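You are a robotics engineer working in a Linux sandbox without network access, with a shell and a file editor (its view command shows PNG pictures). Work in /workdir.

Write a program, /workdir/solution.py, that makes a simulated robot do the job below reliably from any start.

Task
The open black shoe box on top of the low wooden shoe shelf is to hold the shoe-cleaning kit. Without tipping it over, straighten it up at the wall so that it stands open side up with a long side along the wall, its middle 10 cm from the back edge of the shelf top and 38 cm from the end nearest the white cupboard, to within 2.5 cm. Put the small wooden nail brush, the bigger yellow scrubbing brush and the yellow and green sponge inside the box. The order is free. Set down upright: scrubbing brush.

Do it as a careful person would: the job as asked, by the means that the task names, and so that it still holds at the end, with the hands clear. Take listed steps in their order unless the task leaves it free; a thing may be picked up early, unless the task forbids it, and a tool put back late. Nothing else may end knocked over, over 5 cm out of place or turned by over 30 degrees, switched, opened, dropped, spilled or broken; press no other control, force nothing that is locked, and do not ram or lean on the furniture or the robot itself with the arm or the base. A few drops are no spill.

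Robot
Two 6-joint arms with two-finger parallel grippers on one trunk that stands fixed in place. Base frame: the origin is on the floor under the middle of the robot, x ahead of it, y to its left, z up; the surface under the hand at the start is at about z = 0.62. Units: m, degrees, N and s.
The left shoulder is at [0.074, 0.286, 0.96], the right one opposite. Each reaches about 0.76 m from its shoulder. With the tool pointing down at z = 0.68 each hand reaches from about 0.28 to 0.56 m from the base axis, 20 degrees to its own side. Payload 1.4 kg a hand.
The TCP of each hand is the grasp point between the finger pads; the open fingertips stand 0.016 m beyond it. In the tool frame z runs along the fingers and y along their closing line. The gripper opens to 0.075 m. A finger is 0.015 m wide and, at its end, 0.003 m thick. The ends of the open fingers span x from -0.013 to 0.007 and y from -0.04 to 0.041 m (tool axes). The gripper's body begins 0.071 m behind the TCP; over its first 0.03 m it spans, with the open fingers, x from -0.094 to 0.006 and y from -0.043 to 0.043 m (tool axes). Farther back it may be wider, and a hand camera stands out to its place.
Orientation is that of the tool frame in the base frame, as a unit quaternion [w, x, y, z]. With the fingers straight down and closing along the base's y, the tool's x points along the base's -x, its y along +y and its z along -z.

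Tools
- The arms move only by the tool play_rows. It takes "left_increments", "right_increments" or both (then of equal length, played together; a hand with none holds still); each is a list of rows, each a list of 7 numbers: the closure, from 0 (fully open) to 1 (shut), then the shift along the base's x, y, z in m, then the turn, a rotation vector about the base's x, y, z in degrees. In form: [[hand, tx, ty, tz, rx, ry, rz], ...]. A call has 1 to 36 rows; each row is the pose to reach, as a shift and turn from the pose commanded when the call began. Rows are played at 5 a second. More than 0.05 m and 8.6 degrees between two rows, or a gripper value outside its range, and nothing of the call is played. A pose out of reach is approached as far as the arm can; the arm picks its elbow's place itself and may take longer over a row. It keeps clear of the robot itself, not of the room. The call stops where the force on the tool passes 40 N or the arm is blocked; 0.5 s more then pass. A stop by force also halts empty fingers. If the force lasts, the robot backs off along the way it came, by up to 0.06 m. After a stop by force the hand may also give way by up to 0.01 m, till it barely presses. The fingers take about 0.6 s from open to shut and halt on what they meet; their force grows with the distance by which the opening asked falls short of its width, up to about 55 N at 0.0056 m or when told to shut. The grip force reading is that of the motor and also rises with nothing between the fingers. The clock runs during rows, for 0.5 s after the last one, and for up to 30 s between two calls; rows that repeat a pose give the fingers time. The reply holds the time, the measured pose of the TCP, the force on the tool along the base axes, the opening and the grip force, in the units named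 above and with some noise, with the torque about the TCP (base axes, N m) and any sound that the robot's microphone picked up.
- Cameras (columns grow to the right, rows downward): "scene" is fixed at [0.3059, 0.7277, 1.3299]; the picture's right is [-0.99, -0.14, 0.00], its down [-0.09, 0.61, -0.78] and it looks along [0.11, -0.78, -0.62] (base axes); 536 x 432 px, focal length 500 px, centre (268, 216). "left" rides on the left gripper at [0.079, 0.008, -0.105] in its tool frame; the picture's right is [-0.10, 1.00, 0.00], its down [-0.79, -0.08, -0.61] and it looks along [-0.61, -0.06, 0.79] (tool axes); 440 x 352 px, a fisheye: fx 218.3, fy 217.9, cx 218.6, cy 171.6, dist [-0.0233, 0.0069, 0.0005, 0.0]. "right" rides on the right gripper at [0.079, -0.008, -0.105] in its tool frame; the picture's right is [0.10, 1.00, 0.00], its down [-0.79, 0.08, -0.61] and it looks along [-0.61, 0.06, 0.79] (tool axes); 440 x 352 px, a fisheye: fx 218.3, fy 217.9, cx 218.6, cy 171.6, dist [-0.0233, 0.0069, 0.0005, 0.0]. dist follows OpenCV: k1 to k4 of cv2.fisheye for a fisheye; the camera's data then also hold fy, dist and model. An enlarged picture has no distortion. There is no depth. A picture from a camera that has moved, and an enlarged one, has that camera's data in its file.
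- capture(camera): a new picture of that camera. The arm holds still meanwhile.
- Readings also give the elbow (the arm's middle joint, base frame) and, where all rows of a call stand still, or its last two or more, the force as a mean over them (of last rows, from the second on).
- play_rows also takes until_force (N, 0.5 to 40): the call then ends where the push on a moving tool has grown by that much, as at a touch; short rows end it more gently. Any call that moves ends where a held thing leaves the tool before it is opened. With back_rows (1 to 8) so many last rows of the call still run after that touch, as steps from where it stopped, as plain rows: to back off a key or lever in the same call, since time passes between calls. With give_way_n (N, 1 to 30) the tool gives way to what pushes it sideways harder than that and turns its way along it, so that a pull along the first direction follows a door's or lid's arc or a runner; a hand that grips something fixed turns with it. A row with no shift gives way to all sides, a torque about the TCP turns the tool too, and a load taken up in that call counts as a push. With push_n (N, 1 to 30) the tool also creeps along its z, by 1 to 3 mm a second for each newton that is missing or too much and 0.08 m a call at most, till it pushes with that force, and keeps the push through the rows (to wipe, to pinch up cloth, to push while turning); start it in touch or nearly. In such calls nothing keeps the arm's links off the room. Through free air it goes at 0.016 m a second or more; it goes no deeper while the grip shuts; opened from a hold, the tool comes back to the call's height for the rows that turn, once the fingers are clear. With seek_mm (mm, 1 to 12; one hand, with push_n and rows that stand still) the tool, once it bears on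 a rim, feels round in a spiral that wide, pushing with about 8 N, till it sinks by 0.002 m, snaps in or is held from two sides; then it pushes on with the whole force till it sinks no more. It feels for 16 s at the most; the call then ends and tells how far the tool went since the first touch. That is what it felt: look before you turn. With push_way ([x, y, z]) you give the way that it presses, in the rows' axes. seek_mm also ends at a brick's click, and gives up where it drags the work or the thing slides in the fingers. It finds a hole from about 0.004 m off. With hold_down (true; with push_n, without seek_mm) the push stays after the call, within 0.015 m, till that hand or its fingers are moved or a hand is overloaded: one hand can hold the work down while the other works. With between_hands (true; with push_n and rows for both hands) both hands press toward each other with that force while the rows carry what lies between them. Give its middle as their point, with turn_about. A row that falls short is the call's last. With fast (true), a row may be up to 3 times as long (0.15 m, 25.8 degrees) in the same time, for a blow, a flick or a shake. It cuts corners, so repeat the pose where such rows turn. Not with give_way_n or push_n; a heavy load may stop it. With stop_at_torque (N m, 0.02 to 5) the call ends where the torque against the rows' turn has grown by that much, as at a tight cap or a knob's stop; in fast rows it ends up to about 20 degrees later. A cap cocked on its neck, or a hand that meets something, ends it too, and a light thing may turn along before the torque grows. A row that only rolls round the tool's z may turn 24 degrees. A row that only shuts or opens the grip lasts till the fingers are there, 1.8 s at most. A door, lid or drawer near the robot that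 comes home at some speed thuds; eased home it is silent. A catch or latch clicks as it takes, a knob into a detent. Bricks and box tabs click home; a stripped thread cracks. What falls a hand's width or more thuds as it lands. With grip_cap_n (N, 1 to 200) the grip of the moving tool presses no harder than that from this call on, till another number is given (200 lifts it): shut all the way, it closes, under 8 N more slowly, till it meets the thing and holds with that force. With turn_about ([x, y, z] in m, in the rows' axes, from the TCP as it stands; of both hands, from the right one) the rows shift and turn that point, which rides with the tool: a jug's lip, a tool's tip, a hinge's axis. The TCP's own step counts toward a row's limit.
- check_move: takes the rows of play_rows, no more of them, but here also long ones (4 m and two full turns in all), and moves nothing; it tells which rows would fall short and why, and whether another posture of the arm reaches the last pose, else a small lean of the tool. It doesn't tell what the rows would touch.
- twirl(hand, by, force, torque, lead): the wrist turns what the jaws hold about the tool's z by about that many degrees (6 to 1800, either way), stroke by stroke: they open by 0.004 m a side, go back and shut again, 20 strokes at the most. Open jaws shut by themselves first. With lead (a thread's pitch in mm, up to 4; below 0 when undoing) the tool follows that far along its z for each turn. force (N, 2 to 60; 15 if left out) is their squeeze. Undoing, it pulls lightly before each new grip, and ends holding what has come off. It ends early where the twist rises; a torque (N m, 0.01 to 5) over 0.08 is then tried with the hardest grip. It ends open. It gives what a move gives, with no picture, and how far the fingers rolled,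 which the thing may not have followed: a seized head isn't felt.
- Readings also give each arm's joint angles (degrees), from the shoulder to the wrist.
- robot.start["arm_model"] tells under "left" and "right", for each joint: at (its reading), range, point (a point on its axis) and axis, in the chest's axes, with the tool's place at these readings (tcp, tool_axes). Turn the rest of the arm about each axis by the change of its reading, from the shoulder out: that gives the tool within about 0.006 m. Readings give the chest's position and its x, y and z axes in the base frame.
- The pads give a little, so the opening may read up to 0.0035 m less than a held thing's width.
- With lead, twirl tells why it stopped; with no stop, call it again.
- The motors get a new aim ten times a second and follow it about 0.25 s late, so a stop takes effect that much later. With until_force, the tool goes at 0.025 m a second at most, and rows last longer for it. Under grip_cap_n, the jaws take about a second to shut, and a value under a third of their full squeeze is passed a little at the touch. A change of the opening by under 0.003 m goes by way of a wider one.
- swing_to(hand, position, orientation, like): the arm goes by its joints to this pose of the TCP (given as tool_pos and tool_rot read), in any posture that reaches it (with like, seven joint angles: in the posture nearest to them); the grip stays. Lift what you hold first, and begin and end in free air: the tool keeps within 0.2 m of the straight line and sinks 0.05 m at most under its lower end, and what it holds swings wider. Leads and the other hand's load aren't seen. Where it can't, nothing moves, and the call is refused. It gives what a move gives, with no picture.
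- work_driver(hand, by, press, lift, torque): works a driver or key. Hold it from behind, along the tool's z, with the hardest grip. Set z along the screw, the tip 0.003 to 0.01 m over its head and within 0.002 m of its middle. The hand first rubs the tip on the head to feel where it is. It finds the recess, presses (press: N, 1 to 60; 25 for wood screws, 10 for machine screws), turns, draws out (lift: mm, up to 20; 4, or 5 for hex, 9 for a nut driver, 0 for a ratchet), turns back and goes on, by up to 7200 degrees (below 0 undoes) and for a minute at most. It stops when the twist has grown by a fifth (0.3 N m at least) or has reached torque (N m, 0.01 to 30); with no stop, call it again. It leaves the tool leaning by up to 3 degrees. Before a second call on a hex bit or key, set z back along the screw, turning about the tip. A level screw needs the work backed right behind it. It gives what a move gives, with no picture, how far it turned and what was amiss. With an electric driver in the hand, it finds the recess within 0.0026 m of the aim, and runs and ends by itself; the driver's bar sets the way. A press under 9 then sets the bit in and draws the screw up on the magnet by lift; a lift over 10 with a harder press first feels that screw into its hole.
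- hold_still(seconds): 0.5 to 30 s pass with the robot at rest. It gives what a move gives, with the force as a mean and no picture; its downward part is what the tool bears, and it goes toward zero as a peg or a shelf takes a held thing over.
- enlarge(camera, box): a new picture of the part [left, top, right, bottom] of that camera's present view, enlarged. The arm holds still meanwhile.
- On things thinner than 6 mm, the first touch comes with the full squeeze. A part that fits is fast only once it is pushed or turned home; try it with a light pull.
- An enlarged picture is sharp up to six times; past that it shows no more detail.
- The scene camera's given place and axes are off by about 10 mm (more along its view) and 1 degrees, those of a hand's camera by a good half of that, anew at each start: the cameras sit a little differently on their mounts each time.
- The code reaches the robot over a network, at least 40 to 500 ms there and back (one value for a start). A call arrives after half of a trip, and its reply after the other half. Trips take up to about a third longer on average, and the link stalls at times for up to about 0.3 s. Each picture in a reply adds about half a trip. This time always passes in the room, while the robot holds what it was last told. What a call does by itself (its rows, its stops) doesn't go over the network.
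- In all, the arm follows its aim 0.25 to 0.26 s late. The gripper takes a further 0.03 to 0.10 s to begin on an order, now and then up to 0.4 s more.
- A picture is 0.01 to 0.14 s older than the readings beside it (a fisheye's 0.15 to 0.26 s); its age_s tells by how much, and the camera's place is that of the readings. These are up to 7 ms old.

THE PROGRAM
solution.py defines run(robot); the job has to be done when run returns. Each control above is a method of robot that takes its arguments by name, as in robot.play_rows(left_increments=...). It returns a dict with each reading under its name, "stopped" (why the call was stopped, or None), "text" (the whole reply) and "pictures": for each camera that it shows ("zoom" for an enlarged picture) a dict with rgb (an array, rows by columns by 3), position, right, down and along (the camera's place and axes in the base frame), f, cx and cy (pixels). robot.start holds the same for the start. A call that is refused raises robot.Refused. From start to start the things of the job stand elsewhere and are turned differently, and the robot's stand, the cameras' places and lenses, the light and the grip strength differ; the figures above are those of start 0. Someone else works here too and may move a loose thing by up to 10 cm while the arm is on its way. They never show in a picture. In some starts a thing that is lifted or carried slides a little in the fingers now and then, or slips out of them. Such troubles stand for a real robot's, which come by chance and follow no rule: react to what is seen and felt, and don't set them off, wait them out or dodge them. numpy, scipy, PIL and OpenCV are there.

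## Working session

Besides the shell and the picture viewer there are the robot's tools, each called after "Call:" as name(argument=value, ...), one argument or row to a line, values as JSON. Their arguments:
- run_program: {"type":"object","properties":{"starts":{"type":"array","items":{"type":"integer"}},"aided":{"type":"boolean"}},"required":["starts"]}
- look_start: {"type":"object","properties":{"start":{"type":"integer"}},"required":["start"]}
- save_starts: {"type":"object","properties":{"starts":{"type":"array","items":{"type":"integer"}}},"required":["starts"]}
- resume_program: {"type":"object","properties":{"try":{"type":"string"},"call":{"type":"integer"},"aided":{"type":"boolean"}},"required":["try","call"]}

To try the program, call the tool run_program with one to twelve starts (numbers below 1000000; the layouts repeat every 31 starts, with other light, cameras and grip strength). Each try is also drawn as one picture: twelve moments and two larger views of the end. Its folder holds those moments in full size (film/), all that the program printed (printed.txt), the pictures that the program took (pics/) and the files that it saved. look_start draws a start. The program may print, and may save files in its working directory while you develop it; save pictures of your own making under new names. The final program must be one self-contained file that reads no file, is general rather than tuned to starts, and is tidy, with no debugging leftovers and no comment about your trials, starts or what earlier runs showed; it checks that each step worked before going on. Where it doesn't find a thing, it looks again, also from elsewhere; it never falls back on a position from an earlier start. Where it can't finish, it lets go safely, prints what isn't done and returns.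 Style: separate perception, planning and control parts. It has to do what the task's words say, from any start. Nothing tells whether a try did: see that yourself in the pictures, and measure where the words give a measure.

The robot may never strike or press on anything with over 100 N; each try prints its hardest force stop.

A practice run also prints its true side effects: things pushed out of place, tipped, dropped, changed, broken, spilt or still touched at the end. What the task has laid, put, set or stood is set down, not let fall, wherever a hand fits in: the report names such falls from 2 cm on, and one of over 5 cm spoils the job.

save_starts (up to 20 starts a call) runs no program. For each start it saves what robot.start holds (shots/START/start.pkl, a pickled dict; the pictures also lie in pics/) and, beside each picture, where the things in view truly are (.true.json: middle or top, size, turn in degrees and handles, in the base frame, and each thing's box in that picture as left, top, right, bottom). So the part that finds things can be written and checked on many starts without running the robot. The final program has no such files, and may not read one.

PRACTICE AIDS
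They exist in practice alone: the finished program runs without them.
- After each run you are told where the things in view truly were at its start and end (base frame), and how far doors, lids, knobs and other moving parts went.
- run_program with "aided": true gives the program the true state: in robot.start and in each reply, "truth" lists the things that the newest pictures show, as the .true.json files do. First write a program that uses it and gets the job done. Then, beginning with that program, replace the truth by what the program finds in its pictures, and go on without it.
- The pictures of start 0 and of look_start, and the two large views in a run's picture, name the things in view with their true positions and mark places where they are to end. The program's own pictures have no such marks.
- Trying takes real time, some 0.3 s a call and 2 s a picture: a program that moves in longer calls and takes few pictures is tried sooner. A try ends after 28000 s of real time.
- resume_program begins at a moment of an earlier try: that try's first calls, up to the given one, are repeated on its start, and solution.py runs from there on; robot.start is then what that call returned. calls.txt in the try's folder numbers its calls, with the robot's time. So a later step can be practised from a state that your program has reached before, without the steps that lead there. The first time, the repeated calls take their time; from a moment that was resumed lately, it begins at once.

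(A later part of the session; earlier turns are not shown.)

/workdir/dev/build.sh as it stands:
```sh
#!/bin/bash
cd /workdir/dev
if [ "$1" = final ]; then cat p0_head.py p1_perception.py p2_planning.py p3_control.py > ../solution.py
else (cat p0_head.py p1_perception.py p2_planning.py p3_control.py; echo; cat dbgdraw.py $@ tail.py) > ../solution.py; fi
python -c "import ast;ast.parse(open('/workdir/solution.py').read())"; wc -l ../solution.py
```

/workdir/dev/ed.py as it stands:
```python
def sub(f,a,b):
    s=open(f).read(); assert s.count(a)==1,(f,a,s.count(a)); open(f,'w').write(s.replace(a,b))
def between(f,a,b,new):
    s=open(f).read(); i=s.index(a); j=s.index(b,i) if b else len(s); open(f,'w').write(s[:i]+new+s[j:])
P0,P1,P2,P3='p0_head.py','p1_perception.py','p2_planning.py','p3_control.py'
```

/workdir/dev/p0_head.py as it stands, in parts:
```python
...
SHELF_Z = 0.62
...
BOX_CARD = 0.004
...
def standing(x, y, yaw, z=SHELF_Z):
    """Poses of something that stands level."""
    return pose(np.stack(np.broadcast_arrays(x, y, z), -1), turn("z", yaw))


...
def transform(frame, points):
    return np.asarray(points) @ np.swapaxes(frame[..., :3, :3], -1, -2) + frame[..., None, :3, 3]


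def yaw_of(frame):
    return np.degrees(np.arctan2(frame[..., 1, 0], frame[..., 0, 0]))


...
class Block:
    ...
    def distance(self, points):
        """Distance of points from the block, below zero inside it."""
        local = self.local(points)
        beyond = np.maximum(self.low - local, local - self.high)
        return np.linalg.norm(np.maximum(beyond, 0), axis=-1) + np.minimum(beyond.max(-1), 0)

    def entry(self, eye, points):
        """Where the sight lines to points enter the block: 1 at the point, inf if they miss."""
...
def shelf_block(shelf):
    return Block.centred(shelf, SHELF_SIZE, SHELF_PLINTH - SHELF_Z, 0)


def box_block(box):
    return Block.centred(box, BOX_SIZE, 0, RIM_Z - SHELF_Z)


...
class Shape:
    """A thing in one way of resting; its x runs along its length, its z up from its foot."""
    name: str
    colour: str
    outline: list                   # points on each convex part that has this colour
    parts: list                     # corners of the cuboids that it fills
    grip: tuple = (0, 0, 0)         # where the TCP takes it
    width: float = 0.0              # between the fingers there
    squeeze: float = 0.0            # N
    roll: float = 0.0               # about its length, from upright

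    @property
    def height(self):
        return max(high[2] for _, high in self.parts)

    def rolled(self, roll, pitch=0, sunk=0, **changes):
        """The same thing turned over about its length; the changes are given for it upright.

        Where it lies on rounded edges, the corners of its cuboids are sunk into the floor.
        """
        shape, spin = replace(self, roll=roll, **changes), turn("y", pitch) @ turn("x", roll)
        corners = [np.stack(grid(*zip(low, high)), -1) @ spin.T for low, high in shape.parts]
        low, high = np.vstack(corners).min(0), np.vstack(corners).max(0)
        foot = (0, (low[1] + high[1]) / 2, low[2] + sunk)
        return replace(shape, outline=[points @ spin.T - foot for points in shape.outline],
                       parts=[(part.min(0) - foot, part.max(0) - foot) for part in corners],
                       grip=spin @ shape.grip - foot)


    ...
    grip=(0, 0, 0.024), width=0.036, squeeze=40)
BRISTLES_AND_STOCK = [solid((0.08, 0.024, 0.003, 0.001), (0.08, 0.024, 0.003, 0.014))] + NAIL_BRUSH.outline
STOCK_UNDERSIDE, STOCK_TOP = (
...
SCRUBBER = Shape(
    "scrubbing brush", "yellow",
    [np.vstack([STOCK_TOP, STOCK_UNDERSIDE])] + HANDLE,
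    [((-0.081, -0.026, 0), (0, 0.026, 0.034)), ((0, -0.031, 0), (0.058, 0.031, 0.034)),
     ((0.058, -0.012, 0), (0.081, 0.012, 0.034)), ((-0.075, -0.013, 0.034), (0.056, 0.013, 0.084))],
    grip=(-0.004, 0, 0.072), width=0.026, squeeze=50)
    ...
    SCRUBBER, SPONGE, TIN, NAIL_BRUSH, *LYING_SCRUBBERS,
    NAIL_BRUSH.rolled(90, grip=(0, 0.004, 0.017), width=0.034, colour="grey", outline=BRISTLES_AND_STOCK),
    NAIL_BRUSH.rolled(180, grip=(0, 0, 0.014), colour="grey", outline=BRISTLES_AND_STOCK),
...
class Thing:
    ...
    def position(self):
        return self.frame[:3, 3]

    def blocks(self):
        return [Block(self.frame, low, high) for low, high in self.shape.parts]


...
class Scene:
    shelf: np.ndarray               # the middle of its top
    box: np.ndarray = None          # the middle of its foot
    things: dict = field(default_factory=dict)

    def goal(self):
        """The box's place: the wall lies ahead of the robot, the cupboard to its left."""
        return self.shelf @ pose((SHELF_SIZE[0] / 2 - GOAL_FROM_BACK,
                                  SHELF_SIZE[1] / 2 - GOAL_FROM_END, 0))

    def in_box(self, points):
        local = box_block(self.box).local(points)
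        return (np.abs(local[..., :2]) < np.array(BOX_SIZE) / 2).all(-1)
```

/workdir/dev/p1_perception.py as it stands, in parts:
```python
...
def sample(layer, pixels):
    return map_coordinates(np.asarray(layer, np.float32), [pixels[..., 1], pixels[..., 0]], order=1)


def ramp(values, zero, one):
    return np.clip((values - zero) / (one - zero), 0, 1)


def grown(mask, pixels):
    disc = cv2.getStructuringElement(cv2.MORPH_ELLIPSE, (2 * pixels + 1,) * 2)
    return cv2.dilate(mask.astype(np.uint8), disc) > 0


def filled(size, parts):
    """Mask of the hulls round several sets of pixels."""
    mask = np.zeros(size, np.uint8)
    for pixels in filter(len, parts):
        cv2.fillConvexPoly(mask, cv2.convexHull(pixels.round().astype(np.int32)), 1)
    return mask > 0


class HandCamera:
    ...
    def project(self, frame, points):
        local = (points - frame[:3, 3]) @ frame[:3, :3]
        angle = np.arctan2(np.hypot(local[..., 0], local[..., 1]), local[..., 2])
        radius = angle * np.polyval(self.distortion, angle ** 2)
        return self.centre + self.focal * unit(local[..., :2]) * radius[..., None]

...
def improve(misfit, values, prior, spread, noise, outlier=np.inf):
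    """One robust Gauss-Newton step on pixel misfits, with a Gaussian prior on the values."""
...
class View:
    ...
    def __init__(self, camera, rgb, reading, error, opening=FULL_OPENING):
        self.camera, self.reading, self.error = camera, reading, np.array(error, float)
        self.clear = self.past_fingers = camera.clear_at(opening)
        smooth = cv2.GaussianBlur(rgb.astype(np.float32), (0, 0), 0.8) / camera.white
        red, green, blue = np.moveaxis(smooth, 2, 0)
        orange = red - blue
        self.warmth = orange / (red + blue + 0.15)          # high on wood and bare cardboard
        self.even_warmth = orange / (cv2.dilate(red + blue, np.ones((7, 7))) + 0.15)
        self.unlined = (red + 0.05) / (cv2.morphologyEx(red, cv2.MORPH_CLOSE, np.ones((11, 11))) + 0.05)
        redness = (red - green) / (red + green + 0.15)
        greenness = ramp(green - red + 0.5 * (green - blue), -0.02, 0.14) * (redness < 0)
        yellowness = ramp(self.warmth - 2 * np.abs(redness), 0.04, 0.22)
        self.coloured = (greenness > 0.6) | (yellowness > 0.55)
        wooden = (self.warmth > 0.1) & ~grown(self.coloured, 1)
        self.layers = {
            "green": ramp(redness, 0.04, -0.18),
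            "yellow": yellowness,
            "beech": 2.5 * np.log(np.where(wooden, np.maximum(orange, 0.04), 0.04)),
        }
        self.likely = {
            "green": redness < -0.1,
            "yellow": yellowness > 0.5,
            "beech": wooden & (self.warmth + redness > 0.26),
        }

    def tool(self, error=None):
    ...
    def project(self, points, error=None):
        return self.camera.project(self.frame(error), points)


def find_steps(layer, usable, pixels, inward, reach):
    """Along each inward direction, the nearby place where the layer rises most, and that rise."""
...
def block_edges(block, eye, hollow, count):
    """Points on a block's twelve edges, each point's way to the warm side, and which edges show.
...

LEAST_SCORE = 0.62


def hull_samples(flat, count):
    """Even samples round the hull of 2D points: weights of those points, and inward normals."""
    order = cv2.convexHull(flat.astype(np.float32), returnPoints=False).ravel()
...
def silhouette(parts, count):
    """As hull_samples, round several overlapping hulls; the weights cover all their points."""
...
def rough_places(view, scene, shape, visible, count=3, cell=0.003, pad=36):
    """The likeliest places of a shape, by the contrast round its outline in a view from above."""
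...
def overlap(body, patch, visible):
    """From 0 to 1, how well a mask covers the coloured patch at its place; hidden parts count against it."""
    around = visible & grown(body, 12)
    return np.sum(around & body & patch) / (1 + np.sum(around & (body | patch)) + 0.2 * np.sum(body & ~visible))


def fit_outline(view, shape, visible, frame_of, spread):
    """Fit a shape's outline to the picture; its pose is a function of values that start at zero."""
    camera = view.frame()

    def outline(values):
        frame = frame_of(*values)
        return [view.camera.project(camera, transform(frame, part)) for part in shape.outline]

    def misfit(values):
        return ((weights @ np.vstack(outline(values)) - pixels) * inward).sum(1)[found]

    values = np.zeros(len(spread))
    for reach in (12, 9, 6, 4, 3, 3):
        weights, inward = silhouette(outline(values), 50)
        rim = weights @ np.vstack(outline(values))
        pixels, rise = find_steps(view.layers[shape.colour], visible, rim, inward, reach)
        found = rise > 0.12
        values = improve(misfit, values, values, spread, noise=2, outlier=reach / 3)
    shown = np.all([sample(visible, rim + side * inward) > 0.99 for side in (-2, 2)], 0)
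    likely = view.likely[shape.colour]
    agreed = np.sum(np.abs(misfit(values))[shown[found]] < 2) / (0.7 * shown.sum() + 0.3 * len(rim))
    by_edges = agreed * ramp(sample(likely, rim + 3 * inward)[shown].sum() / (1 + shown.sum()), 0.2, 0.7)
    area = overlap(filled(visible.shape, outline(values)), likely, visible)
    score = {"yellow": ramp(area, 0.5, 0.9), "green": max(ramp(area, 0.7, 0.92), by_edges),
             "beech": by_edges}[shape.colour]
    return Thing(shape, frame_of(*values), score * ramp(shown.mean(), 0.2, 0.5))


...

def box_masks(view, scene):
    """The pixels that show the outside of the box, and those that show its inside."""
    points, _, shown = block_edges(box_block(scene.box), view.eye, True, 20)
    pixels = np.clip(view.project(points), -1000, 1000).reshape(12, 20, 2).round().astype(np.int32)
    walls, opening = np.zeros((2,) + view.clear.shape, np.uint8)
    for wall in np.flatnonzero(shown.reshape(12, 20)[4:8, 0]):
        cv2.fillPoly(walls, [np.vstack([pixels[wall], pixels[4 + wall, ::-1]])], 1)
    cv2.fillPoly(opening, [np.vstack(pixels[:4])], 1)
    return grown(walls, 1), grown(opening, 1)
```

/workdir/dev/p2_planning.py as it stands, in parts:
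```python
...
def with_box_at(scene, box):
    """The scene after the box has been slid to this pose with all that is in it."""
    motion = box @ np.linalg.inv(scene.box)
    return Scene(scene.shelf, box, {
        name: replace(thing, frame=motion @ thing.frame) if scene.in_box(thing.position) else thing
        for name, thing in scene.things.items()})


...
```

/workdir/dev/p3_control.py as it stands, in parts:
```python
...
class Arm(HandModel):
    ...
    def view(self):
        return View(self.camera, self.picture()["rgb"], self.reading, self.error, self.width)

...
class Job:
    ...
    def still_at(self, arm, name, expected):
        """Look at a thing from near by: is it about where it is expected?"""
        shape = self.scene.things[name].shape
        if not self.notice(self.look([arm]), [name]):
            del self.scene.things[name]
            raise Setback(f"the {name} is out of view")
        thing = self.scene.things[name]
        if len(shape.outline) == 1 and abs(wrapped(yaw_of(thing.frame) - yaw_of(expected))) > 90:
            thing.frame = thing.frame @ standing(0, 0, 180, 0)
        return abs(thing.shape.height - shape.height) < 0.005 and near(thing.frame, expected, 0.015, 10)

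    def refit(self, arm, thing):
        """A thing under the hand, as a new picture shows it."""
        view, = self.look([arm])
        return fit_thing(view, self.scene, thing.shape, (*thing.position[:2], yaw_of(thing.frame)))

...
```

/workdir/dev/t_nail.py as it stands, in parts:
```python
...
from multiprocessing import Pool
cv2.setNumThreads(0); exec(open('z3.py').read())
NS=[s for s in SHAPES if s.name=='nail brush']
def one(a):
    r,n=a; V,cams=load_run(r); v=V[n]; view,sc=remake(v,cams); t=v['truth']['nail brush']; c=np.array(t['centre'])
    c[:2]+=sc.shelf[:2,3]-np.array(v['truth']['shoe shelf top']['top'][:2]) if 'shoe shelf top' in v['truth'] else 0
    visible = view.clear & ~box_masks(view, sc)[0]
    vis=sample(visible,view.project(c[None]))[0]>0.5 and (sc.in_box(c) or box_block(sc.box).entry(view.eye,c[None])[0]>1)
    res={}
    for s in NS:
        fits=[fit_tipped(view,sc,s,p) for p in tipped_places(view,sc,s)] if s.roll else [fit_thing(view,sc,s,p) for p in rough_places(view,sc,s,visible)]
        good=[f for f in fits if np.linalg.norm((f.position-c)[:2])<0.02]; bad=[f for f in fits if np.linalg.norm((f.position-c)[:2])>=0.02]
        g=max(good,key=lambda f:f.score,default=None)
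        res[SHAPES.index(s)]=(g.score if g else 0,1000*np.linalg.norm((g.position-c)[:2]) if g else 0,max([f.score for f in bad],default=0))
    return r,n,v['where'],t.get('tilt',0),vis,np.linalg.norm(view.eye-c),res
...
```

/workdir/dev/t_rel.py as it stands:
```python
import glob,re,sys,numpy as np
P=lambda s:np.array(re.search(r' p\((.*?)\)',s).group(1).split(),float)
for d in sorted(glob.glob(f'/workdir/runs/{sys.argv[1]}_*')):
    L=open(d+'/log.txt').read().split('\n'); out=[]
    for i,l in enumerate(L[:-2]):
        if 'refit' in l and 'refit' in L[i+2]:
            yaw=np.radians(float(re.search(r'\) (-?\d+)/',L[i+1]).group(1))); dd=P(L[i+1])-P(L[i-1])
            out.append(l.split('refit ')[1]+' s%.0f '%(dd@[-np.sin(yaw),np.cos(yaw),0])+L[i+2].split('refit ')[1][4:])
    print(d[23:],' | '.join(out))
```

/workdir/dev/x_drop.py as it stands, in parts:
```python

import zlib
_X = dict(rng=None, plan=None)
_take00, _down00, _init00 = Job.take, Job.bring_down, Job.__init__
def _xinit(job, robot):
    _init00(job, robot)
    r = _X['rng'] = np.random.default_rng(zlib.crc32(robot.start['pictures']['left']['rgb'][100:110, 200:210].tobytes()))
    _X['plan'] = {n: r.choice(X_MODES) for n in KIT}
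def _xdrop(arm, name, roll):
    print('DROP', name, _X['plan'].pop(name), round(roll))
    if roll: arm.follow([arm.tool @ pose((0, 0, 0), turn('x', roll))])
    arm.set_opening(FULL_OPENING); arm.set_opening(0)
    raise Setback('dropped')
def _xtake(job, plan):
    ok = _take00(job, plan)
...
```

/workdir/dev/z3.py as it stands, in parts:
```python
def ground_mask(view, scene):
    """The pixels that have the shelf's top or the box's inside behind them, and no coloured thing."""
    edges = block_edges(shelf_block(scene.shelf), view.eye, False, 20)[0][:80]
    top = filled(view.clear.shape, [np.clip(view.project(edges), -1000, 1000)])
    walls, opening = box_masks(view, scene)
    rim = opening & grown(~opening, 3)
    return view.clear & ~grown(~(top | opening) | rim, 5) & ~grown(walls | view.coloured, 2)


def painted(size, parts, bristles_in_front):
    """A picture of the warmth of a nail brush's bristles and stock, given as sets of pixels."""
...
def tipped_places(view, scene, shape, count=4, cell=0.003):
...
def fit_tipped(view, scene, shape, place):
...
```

```bash
cd /workdir/dev; python - <<'E'
from ed import *
sub(P1,'''np.maximum(orange, 0.04), 0.04)),
''','''np.maximum(orange, 0.04), 0.04)),
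            "grey": ramp(self.warmth, 0.2, 0.04) * ~self.coloured,
''')
sub(P1,'''            "beech": wooden & (self.warmth + redness > 0.26),
''','''            "beech": wooden & (self.warmth + redness > 0.26),
            "grey": (self.warmth < 0.15) & ~self.coloured,
''')
s=open(P1).read()
i=s.index('def fit_outline('); j=s.index('def box_masks(')
masks=s[j:].rstrip()+'\n\n\n'
new='''def fit_outline(view, shape, visible, frame_of):
    """Fit a shape's outline to the picture; its pose is a function of a change in x, y and yaw."""
    camera = view.frame()

    def outline(change):
        frame = frame_of(change)
        return [view.camera.project(camera, transform(frame, part)) for part in shape.outline]

    def misfit(change):
        return ((weights @ np.vstack(outline(change)) - pixels) * inward).sum(1)[found]

    change = np.zeros(3)
    for reach in (12, 9, 6, 4, 3, 3):
        weights, inward = silhouette(outline(change), 50)
        rim = weights @ np.vstack(outline(change))
        pixels, rise = find_steps(view.layers[shape.colour], visible, rim, inward, reach)
        found = rise > 0.12
        change = improve(misfit, change, change, PLACE_SPREAD, noise=2, outlier=reach / 3)
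    shown = np.all([sample(visible, rim + side * inward) > 0.99 for side in (-2, 2)], 0)
    likely = view.likely[shape.colour]
    agreed = np.sum(np.abs(misfit(change))[shown[found]] < 2) / (0.7 * shown.sum() + 0.3 * len(rim))
    by_edges = agreed * ramp(sample(likely, rim + 3 * inward)[shown].sum() / (1 + shown.sum()), 0.2, 0.7)
    area = overlap(filled(visible.shape, outline(change)), likely, visible)
    score = {"yellow": ramp(area, 0.5, 0.9), "green": max(ramp(area, 0.7, 0.92), by_edges),
             "beech": by_edges}[shape.colour]
    return Thing(shape, frame_of(change), score * ramp(shown.mean(), 0.2, 0.5))


def fit_two_tones(view, shape, ground, frame_of):
    """As fit_outline, for a tipped nail brush: its bristles are colder than the ground, its stock warmer."""
    camera = view.frame()

    def likeness(change):
        bristles, stock = (transform(frame_of(change), part) for part in shape.outline)
        in_front = (camera[:3, 3] - stock.mean(0)) @ (bristles.mean(0) - stock.mean(0)) > 0
        cold, warm = (filled(ground.shape, [view.camera.project(camera, part)]) for part in (bristles, stock))
        cold, body = cold & (in_front | ~warm), cold | warm
        if (body & ground).sum() < 100:
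            return 0
        model = cv2.GaussianBlur(np.float32(body) - 2.5 * np.float32(cold), (0, 0), 1)
        around = ground & grown(body, min(int(np.sqrt(body.sum()) / 5), 15))
        (own, shared), (_, seen) = np.cov(model[around], view.warmth[around]) + 1e-9
        return shared / np.sqrt(own * seen) * ramp(shared / own, 0, 0.028) * ramp(ground[body].mean(), 0.2, 0.6)

    fit = minimize(lambda change: -likeness(change), np.zeros(3), method="Nelder-Mead",
                   options={"initial_simplex": np.vstack([np.zeros(3), np.diag(PLACE_SPREAD)]), "maxfev": 45})
    return Thing(shape, frame_of(fit.x), ramp(-fit.fun, 0.25, 0.95))


def fit_thing(view, scene, shape, frame):
    """Fit a thing that rests near a frame, on the shelf or in the box."""
    place, inside = np.r_[frame[:2, 3], yaw_of(frame)], scene.in_box(frame[:3, 3])

    def frame_of(change):
        return standing(*(place + change), SHELF_Z + BOX_CARD * inside)

    walls, opening = box_masks(view, scene)
    outline = transform(frame, np.vstack(shape.outline))
    behind = not inside and (box_block(scene.box).entry(view.eye, outline) < 1).any()
    visible = view.clear & ~walls & ~(opening & behind)
    if shape.colour == TWO_TONES:
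        return fit_two_tones(view, shape, visible & ground_mask(view, scene) & (opening | ~inside), frame_of)
    return fit_outline(view, shape, visible, frame_of)


def first_guesses(view, scene, shape):
    """Frames near which a thing of this shape may lie."""
    visible, looks = view.clear & ~box_masks(view, scene)[0], [shape]
    if shape.colour == TWO_TONES:
        visible = ground_mask(view, scene)
        looks = [replace(shape, colour=colour, outline=[part]) for colour, part in zip(TWO_TONES, shape.outline)]
    for look in looks:
        for place in rough_places(view, scene, look, visible):
            yield standing(*place)
            if shape.roll % 180 or shape is SCRUBBER:
                yield standing(*place) @ standing(0, 2 * np.vstack(look.outline)[:, 1].mean(), 180, 0)


def find_things(view, scene, shapes):
    """Things of these shapes, and others of their colours, as far as the picture shows them."""
    colours = {shape.colour for shape in shapes}
    fits = [fit_thing(view, scene, shape, frame)
            for shape in SHAPES if shape in shapes or (not shape.roll and shape.colour in colours)
            for frame in first_guesses(view, scene, shape)]
    for thing in fits:
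        thing.score -= 0.1 * sum(np.linalg.norm(thing.position - spot) < 0.03 for spot in scene.false_alarms)
    things = {}
    for thing in sorted(fits, key=lambda fit: -fit.score):
        apart = all(block.distance(thing.position) > 0.008
                    for other in things.values() for block in other.blocks())
        if thing.score >= LEAST_SCORE and apart:
            things.setdefault(thing.shape.name, thing)
    return things


'''
ground='''def ground_mask(view, scene):
    """The pixels that have the shelf's top or the box's inside behind them, and no coloured thing."""
    edges = block_edges(shelf_block(scene.shelf), view.eye, False, 20)[0][:80]
    top = filled(view.clear.shape, [np.clip(view.project(edges), -1000, 1000)])
    walls, opening = box_masks(view, scene)
    rim = opening & grown(~opening, 3)
    return view.clear & ~grown(~(top | opening) | rim, 5) & ~grown(walls | view.coloured, 2)


'''
s=s[:i]+new
s=s.replace('LEAST_SCORE = 0.62\n\n\n','LEAST_SCORE = 0.62\nPLACE_SPREAD = (0.01, 0.01, 10)     # how far a first guess may be off in x, y and yaw\n\n\n'+masks+ground)
open(P1,'w').write(s)
t=open(P0).read().replace('colour="grey"','colour=TWO_TONES'); open(P0,'w').write(t)
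sub(P0,'BRISTLES_AND_STOCK = [','TWO_TONES = ("grey", "beech")\nBRISTLES_AND_STOCK = [')
sub(P0,'''    colour: str
    outline: list                   # points on each convex part that has this colour''','''    colour: object                  # its name, or one for each part of the outline
    outline: list                   # points on each convex part that shows the colour''')
sub(P0,'''    things: dict = field(default_factory=dict)
''','''    things: dict = field(default_factory=dict)
    false_alarms: list = field(default_factory=list)        # where a near look did not bear a far one out
''')
sub(P2,'return Scene(scene.shelf, box, {','return replace(scene, box=box, things={')
sub(P3,'''            del self.scene.things[name]
''','''            self.scene.false_alarms.append(self.scene.things.pop(name).position)
''')
sub(P3,'thing.shape, (*thing.position[:2], yaw_of(thing.frame)))','thing.shape, thing.frame)')
s=open('/workdir/dev/t_nail.py').read()
s=s.replace("; exec(open('z3.py').read())","").replace("fits=[fit_tipped(view,sc,s,p) for p in tipped_places(view,sc,s)] if s.roll else [fit_thing(view,sc,s,p) for p in rough_places(view,sc,s,visible)]","fits=[fit_thing(view,sc,s,p) for p in first_guesses(view,sc,s)]").replace(">=0.02]",">=0.05]")
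open('/workdir/dev/t_nail.py','w').write(s)
E
time python t_nail.py 015_start3 015_start43 | awk '{$5="";print}' | cut -c1-100; cat t_sep.py | head -30
```

```text
35 92 t180 d0.46  0/0.00 6:0.72/16/0.00 7:0.87/ 3/0.00
35 174 t180 d0.36  0/0.64 6:0.91/12/0.00 7:0.93/ 3/0.00
35 178 t180 d0.30  0/0.50 6:0.49/14/0.00 7:0.64/ 5/0.00
35 180 t180 d0.35  0/0.00 6:0.80/15/0.00 7:0.93/ 4/0.00
35 196 t180 d0.68  0/0.55 6:0.00/12/0.64 7:0.72/11/0.00
35 197 t180 d0.47  0/0.00 6:0.74/17/0.09 7:0.89/ 4/0.00
35 202 t180 d0.31  0/0.50 6:0.71/16/0.31 7:0.79/ 2/0.00
37 95 t180 d0.50  0/0.00 6:0.81/16/0.23 7:0.94/ 2/0.00
37 121 t180 d0.49  0/0.00 6:0.76/17/0.17 7:0.92/ 4/0.00
37 185 t180 d0.49  0/0.00 6:0.78/16/0.36 7:0.92/ 4/0.23
37 190 t180 d0.31  0/0.48 6:0.48/17/0.00 7:0.20/ 2/0.49
39 86 t90 d0.79  6:0.00/ 0/0.39 7:0.00/ 0/0.00
39 87 t90 d0.48  9/0.00 6:0.97/ 2/0.07 7:0.65/19/0.00
39 109 t90 d0.53  6:0.00/ 0/0.41 7:0.00/ 0/0.00
39 111 t90 d0.56  6:0.00/ 0/0.52 7:0.00/ 0/0.00
39 115 t90 d0.57  6:0.00/ 0/0.38 7:0.00/ 0/0.05
39 118 t90 d0.42  6:0.90/ 2/0.00 7:0.16/13/0.00
39 120 t90 d0.38  6:0.89/ 3/0.75 7:0.00/ 0/0.64
39 122 t90 d0.34  9/0.00 6:0.96/ 1/0.00 7:0.00/ 0/0.00
39 124 t90 d0.41  6:0.94/ 2/0.00 7:0.23/10/0.00
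39 127 t90 d0.19  6:0.91/ 6/0.00 7:0.76/17/0.65
39 201 t90 d0.33  8/0.46 6:0.95/ 1/0.00 7:0.00/ 0/0.00
39 203 t90 d0.40  6:0.00/ 0/0.00 7:0.26/ 9/0.00
39 259 t90 d0.49  9/0.00 6:0.96/ 1/0.00 7:0.66/17/0.00
43 106 t180 d0.49  0/0.00 6:0.86/19/0.00 7:0.82/ 5/0.06
43 108 t180 d0.21  0/0.37 6:0.00/ 0/0.33 7:0.75/ 3/0.48
43 152 t180 d0.23  0/0.60 6:0.00/ 0/0.66 7:0.00/ 0/0.00
43 166 t180 d0.32  0/0.54 6:0.78/15/0.00 7:0.84/ 9/0.00
43 168 t180 d0.28  0/0.00 6:0.59/13/0.50 7:0.62/ 6/0.68
43 170 t180 d0.31  0/0.44 6:0.58/15/0.00 7:0.49/ 4/0.00
43 189 t180 d0.48  0/0.11 6:0.00/ 0/0.00 7:0.83/ 6/0.00
43 201 t180 d0.31  0/0.56 6:0.66/16/0.00 7:0.60/ 2/0.00
3 false [0.7 0.7  0.68 0.66 0.65 0.64 0.63 0.62 0.61 0.61 0.6 ] of 75
6 false [0.86 0.85  0.75 0.71 0.66 0.64 0.64 0.62 0.6 0.6 0.6 ] of 75
7 false [0.81 0.8  0.69 0.68 0.65 0.64 0.61 0.49 0.49 0.48 0.32] of 75
exec(open('/workdir/dev/rec.py').read().split("if __name")[0])
sh=[s for s in SHAPES if s.name==SCRUBBER.name]
print(sh[1].grip,sh[1].height,[np.vstack(s.outline).min(0)*1000 for s in sh])
R=[];ims=[]
for d in sorted(glob.glob('../runs/009_*')):
  V,c=load_run(d[8:])
  for n,v in V.items():
    tip='009_start14' in d and n>121
    if not (n in (126,138,142,144,147,160,163) if tip else any(i==0 for i,f in v['found'])): continue
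    view,sc=remake(v,c); vis=view.clear&~box_masks(view,sc)[0]
    out=[max([fit_thing(view,sc,s,(x,y,yaw+fl)) for x,y,yaw in rough_places(view,sc,s,vis) for fl in (0,180)],key=lambda t:t.score,default=Thing(s,pose(),0)) for s in sh]
    if tip: print(n,*['| %d %.2f (%.0f %.0f %.0f)'%(t.shape.roll,t.score,*(1000*t.position[:2]),yaw_of(t.frame)) for t in out])
    elif max(t.score for t in out)>.5: 
        R.append([t.score for t in out])
        if out[0].score<.62 and len(ims)<3: print(d,n,R[-1]); ims.append(draw_view(view,sc,[max(out,key=lambda t:t.score)],v['rgb'],1.2))
R=np.array(R); print(np.sort(R[:,0])[:12],np.sort(R[:,1:].max(1))[-12:],np.sort(R[:,0]-R[:,1:].max(1))[:12])
if ims: sheet(ims)
real	0m53.620s
user	1m44.223s
sys	0m1.333s
```

```bash
cd /workdir/dev; grep -n "TWO_TONES\|false_alarms\|plan_lift" p*_*.py | cut -c1-140; time UP=1 python t_nail.py 016_start62 016_start63 016_start66 016_start67 016_start71 | cut -c1-600; python t_rel.py 016 2>&1 | tail -12 | cut -c1-200
```

```text
p0_head.py:190:TWO_TONES = ("grey", "beech")
p0_head.py:216:    NAIL_BRUSH.rolled(90, grip=(0, 0.004, 0.017), width=0.034, colour=TWO_TONES, outline=BRISTLES_AND_STOCK),
p0_head.py:217:    NAIL_BRUSH.rolled(180, grip=(0, 0, 0.014), colour=TWO_TONES, outline=BRISTLES_AND_STOCK),
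p0_head.py:242:    false_alarms: list = field(default_factory=list)        # where a near look did not bear a far one out
p1_perception.py:564:    if shape.colour == TWO_TONES:
p1_perception.py:572:    if shape.colour == TWO_TONES:
p1_perception.py:574:        looks = [replace(shape, colour=colour, outline=[part]) for colour, part in zip(TWO_TONES, shape.outline)]
p1_perception.py:589:        thing.score -= 0.1 * sum(np.linalg.norm(thing.position - spot) < 0.03 for spot in scene.false_alarms)
p2_planning.py:417:def plan_lift(hand, scene, start, load):
p3_control.py:211:            self.scene.false_alarms.append(self.scene.things.pop(name).position)
p3_control.py:268:        arm.move(plan_lift(arm, self.scene, arm.tool, arm.load), pace=0.7)
3 false [0.72 0.7  0.69 0.68 0.63 0.62 0.62 0.59 0.58 0.58 0.57 0.56] of 74
6 false [0.89 0.86 0.8  0.76 0.7  0.68 0.6  0.59 0.59 0.57 0.55 0.54] of 74
7 false [0.77 0.72 0.66 0.62 0.58 0.51 0.5  0.41 0.39 0.37 0.37 0.36] of 74
upright lost [('67', 82, 6, np.float64(0.43), np.float64(0.8))]
62 
63 
64 
65 
66 
67 
68 
69 
70 
71 
real	0m49.257s
user	1m33.519s
sys	0m1.873s
```

```bash
cd /workdir/dev; sed -e "s/for n in KIT}/for n in ['nail brush']}/" -e "s/^X_MODES = .*/X_MODES = ['lift']/" x_drop.py > x_dropnail.py; ./build.sh x_dropnail.py; ls ../runs | tail -3
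```

```text
1910 ../solution.py
017_start0
017_start14
017_start64
```

Call:
run_program(
  starts=[35,37,39,43,44],
  aided=true,
)

```text
start 35: the program ran to its end; ended at 297 s after 176 calls; force stops 0; side effects: nail brush tipped; picture: runs/018_start35/film.png
truly, at the start (base frame, m): shoe box middle [0.425, -0.044, 0.678], turned 105.0 degrees; shoe shelf top top [0.475, -0.1, 0.62], turned -90.0 degrees; nail brush middle [0.379, -0.269, 0.637], turned -9.0 degrees; shoe box top [0.425, -0.044, 0.624], turned 105.0 degrees; scrubbing brush middle [0.517, 0.233, 0.662], turned -19.0 degrees; sponge middle [0.434, -0.394, 0.636]; neutral polish lid middle [0.57, -0.392, 0.639], turned 0.0 degrees; neutral shoe polish tin middle [0.57, -0.392, 0.63], turned 0.0 degrees
truly, at the end (base frame, m): shoe box middle [0.529, -0.108, 0.678], turned 90.0 degrees; nail brush middle [0.502, -0.074, 0.641], turned 90.0 degrees; shoe box top [0.529, -0.108, 0.624], turned 90.0 degrees; scrubbing brush middle [0.566, -0.052, 0.666], turned -90.0 degrees; sponge middle [0.588, -0.199, 0.64]; neutral polish lid middle [0.57, -0.392, 0.639], turned 0.0 degrees; neutral shoe polish tin middle [0.57, -0.392, 0.63], turned 0.0 degrees
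truly, parts that move: shoe dryer door turns from 0 (shut) to 110 (open) degrees: 0 at the start, 0 to 0 on the way, 0 at the end; shoe dryer knob turns from 0 (shut) to 90 (open) degrees: 0 at the start, 0 to 0 on the way, 0 at the end; pedal bin lid turns from 0 (shut) to 94 (open) degrees: -0 at the start, -0 to -0 on the way, -0 at the end
Setback: stopped in row 9 (right hand): the held thing left the tool; the commanded pose is now the measured one.
DROP nail brush lift 24
Setback: dropped.
Done.

start 37: the program ran to its end; ended at 430 s after 256 calls; force stops 0; side effects: sponge tipped; nail brush tipped; picture: runs/018_start37/film.png
truly, at the start (base frame, m): shoe box middle [0.514, 0.067, 0.678], turned 105.0 degrees; shoe shelf top top [0.525, 0.0, 0.62], turned -90.0 degrees; nail brush middle [0.499, -0.175, 0.637], turned 158.0 degrees; shoe box top [0.514, 0.067, 0.624], turned 105.0 degrees; scrubbing brush middle [0.499, 0.325, 0.662], turned 155.0 degrees; sponge middle [0.531, -0.329, 0.636]
truly, at the end (base frame, m): shoe box middle [0.582, -0.011, 0.678], turned 90.0 degrees; nail brush middle [0.556, -0.004, 0.642], turned -75.0 degrees; shoe box top [0.582, -0.011, 0.624], turned 90.0 degrees; scrubbing brush middle [0.614, 0.038, 0.666], turned 105.0 degrees; sponge middle [0.559, -0.085, 0.657]; neutral polish lid middle [0.638, -0.32, 0.639], turned 0.0 degrees; neutral shoe polish tin middle [0.638, -0.32, 0.63], turned 0.0 degrees
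truly, parts that move: pedal bin lid turns from 0 (shut) to 94 (open) degrees: -0 at the start, -0 to -0 on the way, -0 at the end
DROP nail brush lift 26
Setback: dropped.
Done.

start 39: the program ran to its end; ended at 332 s after 194 calls; force stops 0; side effects: none; picture: runs/018_start39/film.png
truly, at the start (base frame, m): shoe box middle [0.458, -0.025, 0.678], turned 105.0 degrees; shoe shelf top top [0.475, -0.05, 0.62], turned -90.0 degrees; nail brush middle [0.523, -0.239, 0.637], turned 10.0 degrees; shoe box top [0.458, -0.025, 0.624], turned 105.0 degrees; scrubbing brush middle [0.444, 0.264, 0.662], turned -178.0 degrees; sponge middle [0.446, -0.328, 0.636]; neutral polish lid middle [0.591, -0.37, 0.639], turned 0.0 degrees; neutral shoe polish tin middle [0.591, -0.37, 0.63], turned 0.0 degrees
truly, at the end (base frame, m): shoe box middle [0.532, -0.055, 0.678], turned 91.0 degrees; nail brush middle [0.507, -0.029, 0.641], turned 91.0 degrees; shoe box top [0.532, -0.055, 0.624], turned 91.0 degrees; scrubbing brush middle [0.565, -0.005, 0.666], turned 90.0 degrees; sponge middle [0.527, -0.144, 0.64]; neutral polish lid middle [0.591, -0.37, 0.639], turned 0.0 degrees; neutral shoe polish tin middle [0.591, -0.37, 0.63], turned 0.0 degrees
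truly, parts that move: pedal bin lid turns from 0 (shut) to 94 (open) degrees: -0 at the start, -0 to -0 on the way, -0 at the end
Setback: stopped in row 10 (right hand): the held thing left the tool; the commanded pose is now the measured one.
DROP nail brush lift -34
Setback: dropped.
Done.

start 43: the program ran to its end; ended at 376 s after 189 calls; force stops 0; side effects: nail brush tipped; picture: runs/018_start43/film.png
truly, at the start (base frame, m): shoe box middle [0.497, 0.091, 0.678], turned 105.0 degrees; shoe shelf top top [0.525, 0.0, 0.62], turned -90.0 degrees; nail brush middle [0.402, -0.138, 0.637], turned -4.0 degrees; shoe box top [0.497, 0.091, 0.624], turned 105.0 degrees; scrubbing brush middle [0.446, 0.335, 0.662], turned -15.0 degrees; sponge middle [0.454, -0.328, 0.636]
truly, at the end (base frame, m): shoe box middle [0.59, -0.006, 0.678], turned 90.0 degrees; shoe shelf top top [0.525, 0.0, 0.62], turned -90.0 degrees; nail brush middle [0.554, 0.026, 0.642], turned 89.0 degrees; shoe box top [0.59, -0.006, 0.624], turned 90.0 degrees; scrubbing brush middle [0.625, 0.048, 0.666], turned -74.0 degrees; sponge middle [0.6, -0.092, 0.64]; neutral polish lid middle [0.62, -0.286, 0.639], turned 0.0 degrees; neutral shoe polish tin middle [0.62, -0.286, 0.63], turned 0.0 degrees
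truly, parts that move: pedal bin lid turns from 0 (shut) to 94 (open) degrees: -0 at the start, -0 to -0 on the way, -0 at the end
DROP nail brush lift 28
Setback: dropped.
Done.

start 44: the program ran to its end; ended at 527 s after 278 calls; force stops 0; side effects: nail brush tipped; nail brush was dropped, not set down; picture: runs/018_start44/film.png
truly, at the start (base frame, m): shoe box middle [0.443, 0.08, 0.678], turned 105.0 degrees; shoe shelf top top [0.425, 0.0, 0.62], turned -90.0 degrees; nail brush middle [0.311, -0.159, 0.637], turned -113.0 degrees; shoe box top [0.443, 0.08, 0.624], turned 105.0 degrees; scrubbing brush middle [0.363, 0.34, 0.662], turned -169.0 degrees; sponge middle [0.364, -0.307, 0.636]; neutral polish lid middle [0.52, -0.295, 0.639], turned 0.0 degrees
truly, at the end (base frame, m): shoe box middle [0.488, 0.0, 0.678], turned 91.0 degrees; nail brush middle [0.277, -0.126, 0.638], turned -29.0 degrees; shoe box top [0.488, 0.0, 0.624], turned 91.0 degrees; scrubbing brush middle [0.53, 0.059, 0.666], turned 91.0 degrees; sponge middle [0.501, -0.091, 0.64]; neutral polish lid middle [0.52, -0.295, 0.639], turned 0.0 degrees; neutral shoe polish tin middle [0.52, -0.295, 0.63], turned 0.0 degrees
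truly, parts that move: pedal bin lid turns from 0 (shut) to 94 (open) degrees: -0 at the start, -0 to -0 on the way, -0 at the end
DROP nail brush lift -36
Setback: dropped.
Setback: the fingers did not get down to the nail brush.
Setback: the fingers did not get down to the nail brush.
Setback: the fingers did not get down to the nail brush.
Setback: the fingers did not get down to the nail brush.
Setback: the fingers did not get down to the nail brush.
Setback: the fingers did not get down to the nail brush.
Setback: the fingers did not get down to the nail brush.
Not done: the nail brush is not set down in the box.
```

```bash
cd /workdir/runs; grep -n "" 018_start37/log.txt | sed -E 's/look e\([^)]*\)( e\([^)]*\))?//; s/^[0-9]+://' | awk 'NR>=20 && NR<=100' | grep -v "slide_box" | cut -c1-120 | sed 's/pack>//' | head -70
```

```text
#26 48s survey>withdraw>travel l n16 g0.00  p(410 298 965) -3/9/-2 F(-3 -1 -2) w75.0/0  
  #28  agree 0.80 0.05 box (-2 2 0d) | nai3 1.00 (-2 1 -1d) | pol2 1.00 (639 -321 133d) | scr0 1.00 (-3 1 -0d) | spo1 1.
#29 56s take>travel r n12 g0.00  p(528 -310 702) -60/7/9 F(-4 0 2) w75.0/0  
  #30  agree 0.00 0.00 box (-2 2 0d) | spo1 1.00 (-3 -0 1d)
#31 58s take r n5 g0.00  p(532 -329 702) -61/7/8 F(-6 1 2) w75.0/0  
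#32 59s take r n4 g0.00  p(530 -331 690) -61/7/7 F(2 1 -0) w75.0/0  
#33 60s take r n4 g0.00  p(534 -329 678) -61/7/8 F(-0 1 2) w75.0/0  
  #34  agree 0.00 0.00 box (-2 2 0d) | spo1 1.00 (-4 0 1d)
#35 62s take r n4 g0.00  p(531 -328 667) -60/7/8 F(-8 2 4) w75.0/0  
#36 64s take r n4 g0.00  p(530 -329 656) -60/6/8 F(-4 1 3) w75.0/0  
#37 65s take r n4 g0.00  p(534 -330 648) -60/7/8 F(-1 1 1) w75.0/0  
#38 67s take r n3 g1.00 grip_=5 p(535 -330 647) -60/7/9 F(0 -1 3) w55.8/3  
#39 70s take r n11 g1.00  p(492 -232 788) -60/6/8 F(3 -2 -2) w55.8/3  
#40 73s travel r n12 g1.00  p(390 -3 825) -2/7/10 F(-3 -3 0) w55.8/4  
  #42  agree 0.95 0.75 box (-2 1 0d)
#43 75s bring_down r n6 g1.00  p(447 -3 800) 1/6/10 F(-5 -4 0) w55.8/4  
  #44  agree 0.97 0.93 box (-2 1 0d)
#45 77s bring_down r n5 g1.00  p(452 -4 781) 0/6/10 F(0 1 1) w55.8/4  
#46 79s bring_down r n6 g1.00  p(451 -8 737) -0/6/10 F(-5 -3 2) w55.8/4  
#47 81s bring_down r n6 g1.00  p(451 -7 700) -0/7/10 F(-1 1 2) w55.8/3  
#48 82s bring_down r n6 g1.00  p(447 -10 664) -0/5/9 F(-4 -3 2) w55.8/4  
#49 84s bring_down r n4 g1.00  p(451 -6 653) -0/7/9 F(-2 -2 2) w55.8/3  
#50 86s release r n3 g0.00  p(451 -6 653) -0/7/9 F(0 -0 0) w74.7/0  
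#51 88s release r n4 g0.00  p(449 -7 654) -0/6/9 F(8 5 -5) w74.7/0  
  #52  agree 0.00 0.00 box (-2 1 0d) | refit spo 0.00 (-1 -11)
#53 89s release r n4 g0.00  p(448 -10 656) -0/6/9 F(6 4 -4) w74.7/0  
#54 90s release r n4 g0.00  p(450 -9 665) -1/6/9 F(4 3 -2) w74.7/0  
#55 92s release r n4 g0.00  p(448 -10 675) -0/6/9 F(5 4 -3) w74.7/0  
#56 94s release r n6 g0.00  p(450 -9 712) -0/6/9 F(2 1 -2) w74.7/0  
  #57  agree 0.72 0.11 box (-2 1 0d) | refit spo 0.68 (-2 0)
#58 96s release r n6 g0.00  p(455 -4 688) 0/8/10 F(-4 -3 3) w74.7/0  
#59 97s release r n5 g0.00  p(448 -6 661) -0/7/9 F(-5 -2 3) w74.7/0  
#60 99s release r n4 g0.00  p(451 -4 654) 0/7/9 F(-0 1 0) w74.7/0  
#61 100s release r n4 g0.00  p(448 -6 655) 0/6/9 F(6 4 -3) w74.7/0  
  #62  agree 0.05 0.00 box (-2 1 0d) | refit spo 0.00 (0 0)
#63 102s release r n4 g0.00  p(448 -8 660) 0/6/9 F(8 5 -5) w74.7/0  
#64 103s release r n4 g0.00  p(447 -8 666) 0/6/9 F(4 3 -4) w74.7/0  
#65 104s release r n4 g0.00  p(447 -9 677) 0/6/9 F(3 2 -2) w74.7/0  
#66 106s release r n6 g0.00  p(448 -9 714) 0/6/9 F(3 2 -1) w74.7/0  
  #67  agree 0.67 0.13 box (-2 1 0d) | refit spo 0.61 (-3 1)
#68 108s release r n6 g0.00  p(453 -4 689) 0/8/10 F(-3 -2 3) w74.7/0  
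#69 110s release r n5 g0.00  p(450 -5 668) -0/8/10 F(-4 -4 4) w74.7/0  
#70 111s release r n4 g0.00  p(447 -9 648) -0/7/9 F(-6 -3 3) w74.7/0  
#71 113s release r n4 g0.00  p(444 -10 649) -0/6/9 F(1 0 -1) w74.7/0  
  #72  agree 0.53 0.00 box (-2 -3 1d) | refit spo 0.00 (0 0)
#73 114s release r n4 g0.00  p(440 -9 650) -1/6/8 F(1 0 -3) w74.7/0  
#74 116s release r n4 g0.00  p(445 -5 660) -0/6/9 F(-0 -1 -2) w74.7/0  
#75 117s release r n4 g0.00  p(447 -3 675) -0/7/9 F(5 2 -3) w74.7/0  
#76 119s release r n6 g0.00  p(443 -6 709) -0/6/9 F(4 2 -2) w74.7/0  
  #77  agree 0.79 0.46 box (-2 -3 1d) | refit spo 0.14 (-17 3)
#78 121s release r n6 g0.00  p(449 -2 685) -0/7/9 F(-4 -4 2) w74.7/0  
#79 122s release r n5 g0.00  p(452 1 665) -0/7/10 F(-4 -2 3) w74.7/0  
#80 124s release r n4 g0.00  p(450 0 653) -0/7/10 F(-3 -2 2) w74.7/0  
#81 125s release r n4 g0.00  p(446 -3 654) -0/6/9 F(5 2 -2) w74.7/0  
  #82  agree 0.55 0.73 box (-2 -3 1d) | refit spo 0.00 (0 0)
#83 127s release r n4 g0.00  p(447 -1 658) -0/6/9 F(5 3 -4) w74.7/0  
#84 128s release r n4 g0.00  p(446 -2 667) -0/6/9 F(4 3 -3) w74.7/0  
#85 130s release r n4 g0.00  p(444 -2 676) -0/6/9 F(5 4 -3) w74.7/0  
#86 131s release r n6 g0.00  p(444 -3 712) -0/6/9 F(-3 -0 -1) w74.7/0  
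  #87  agree 0.79 0.65 box (-2 -3 1d) | refit spo 0.13 (-15 4)
#88 134s release r n7 g0.00  p(442 -3 799) -0/5/9 F(2 1 -2) w74.7/0  
#89 135s release r n3 g0.00  p(442 -3 799) -0/5/9 F(1 1 -2) w74.7/0  
#90 137s release>search>travel l n10 g0.00  p(484 124 830) -2/1/-0 F(-10 5 -1) w75.0/0  
  #91  agree 0.33 0.00 box (-2 -3 1d) | spo MISSING
#92 141s release>search>withdraw>travel l n10 g0.00  p(417 306 957) -2/8/-2 F(7 -0 3) w75.0/0  
#93 142s release>search>travel r n5 g0.00  p(426 11 829) 1/8/1 F(-0 -1 -2) w74.7/0  
  #94  agree 0.89 0.72 box (-2 -3 1d) | spo MISSING
#95 146s release>search>withdraw>travel r n13 g0.00  p(415 -303 962) 0/6/0 F(-1 1 -2) w74.7/0  
  #97  agree 0.81 0.16 box (-2 -1 1d) | nai3 1.00 (-2 -0 1d) | pol2 1.00 (640 -322 20d) | scr0 1.00 (-3 -0 -0d) | spo MI
#98 155s take>travel l n15 g0.00  p(434 -20 733) -0/10/-11 F(-3 3 2) w75.0/0  
```

```bash
cd /workdir/runs; awk '/DROP nail/{f=1} f' 018_start44/log.txt | cut -c1-170 | sed 's/pack>//' | sed -n 8,26p
```

```text
#63 110s let_go r n3 g0.00  p(389 -178 796) 85/36/32 F(-3 1 1) w74.4/0  
#64 114s survey>withdraw>travel r n16 g0.00  p(310 -308 954) -1/6/-1 F(-3 0 -2) w74.4/0  
  #66 look e(0 -4 -2|-1.3 3.9 -1.2) e(1 -2 1|1.1 -2.7 1.6) agree 0.97 0.67 box (-2 0 0d) | nai3 0.94 (-0 11 -5d) | pol2 1.00 (523 -298 6d) | scr0 1.00 (-3 -1 -0d)
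#67 124s take>travel l n19 g0.00  p(268 -107 769) -33/11/2 F(1 -3 1) w75.0/0  
  #68 look e(15 20 -8|5.0 2.4 -1.0) agree 0.99 0.97 box (-2 0 0d) | nai6 0.95 (1 -4 -0d)
#69 128s take l n8 g0.20  p(267 -106 767) -33/11/2 F(-2 2 1) w60.0/0  
#70 129s take l n9 g0.20  p(267 -106 767) -33/11/2 F(-1 2 1) w60.0/0  
  #71 look e(16 20 -9|4.9 2.3 -1.0) agree 1.00 1.00 box (-2 0 0d) | nai6 0.94 (4 -7 -0d)
#72 133s let_go l n5 g0.20  p(263 -99 788) -33/10/3 F(-0 1 -2) w60.0/0  
#73 134s let_go l n3 g0.00  p(264 -99 789) -33/10/3 F(1 -1 -3) w75.0/0  
#74 137s take>travel l n9 g0.00  p(276 -146 817) -31/13/0 F(2 -4 -0) w75.0/0  
  #75 look e(16 22 -10|5.0 2.3 -0.8) agree 0.97 0.93 box (-2 0 0d) | nai6 0.93 (2 -4 -1d)
#76 141s take l n10 g0.23  p(270 -154 771) -30/13/-1 F(0 -1 1) w58.0/0  
#77 142s take l n8 g0.23  p(270 -154 771) -30/13/-1 F(0 0 1) w58.0/0  
  #78 look e(17 23 -10|5.2 2.1 -0.7) agree 0.91 0.84 box (-2 0 0d) | nai6 0.95 (0 -3 -1d)
#79 146s take l n7 g0.23  p(269 -154 771) -30/13/-1 F(0 0 2) w58.0/0  
#80 146s take l n8 g0.23  p(269 -154 771) -30/13/-1 F(-1 2 2) w58.0/0  
  #81 look e(18 23 -11|5.2 2.1 -0.8) agree 0.93 0.84 box (-2 0 0d) | nai6 0.93 (0 -4 2d)
#82 151s take l n7 g0.23  p(269 -153 771) -30/13/-1 F(0 0 1) w58.0/0  
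```

```bash
cd /workdir/dev; RAW=1 S=1.1 python rec.py 018_start37 34 44 52 57 62 67 72 77 94; grep -n "" ../runs/018_start44/calls.txt | sed -n 69,70p | cut -c1-400
```

```text
69:69 127.9 s play_rows
70:70 128.7 s play_rows
```

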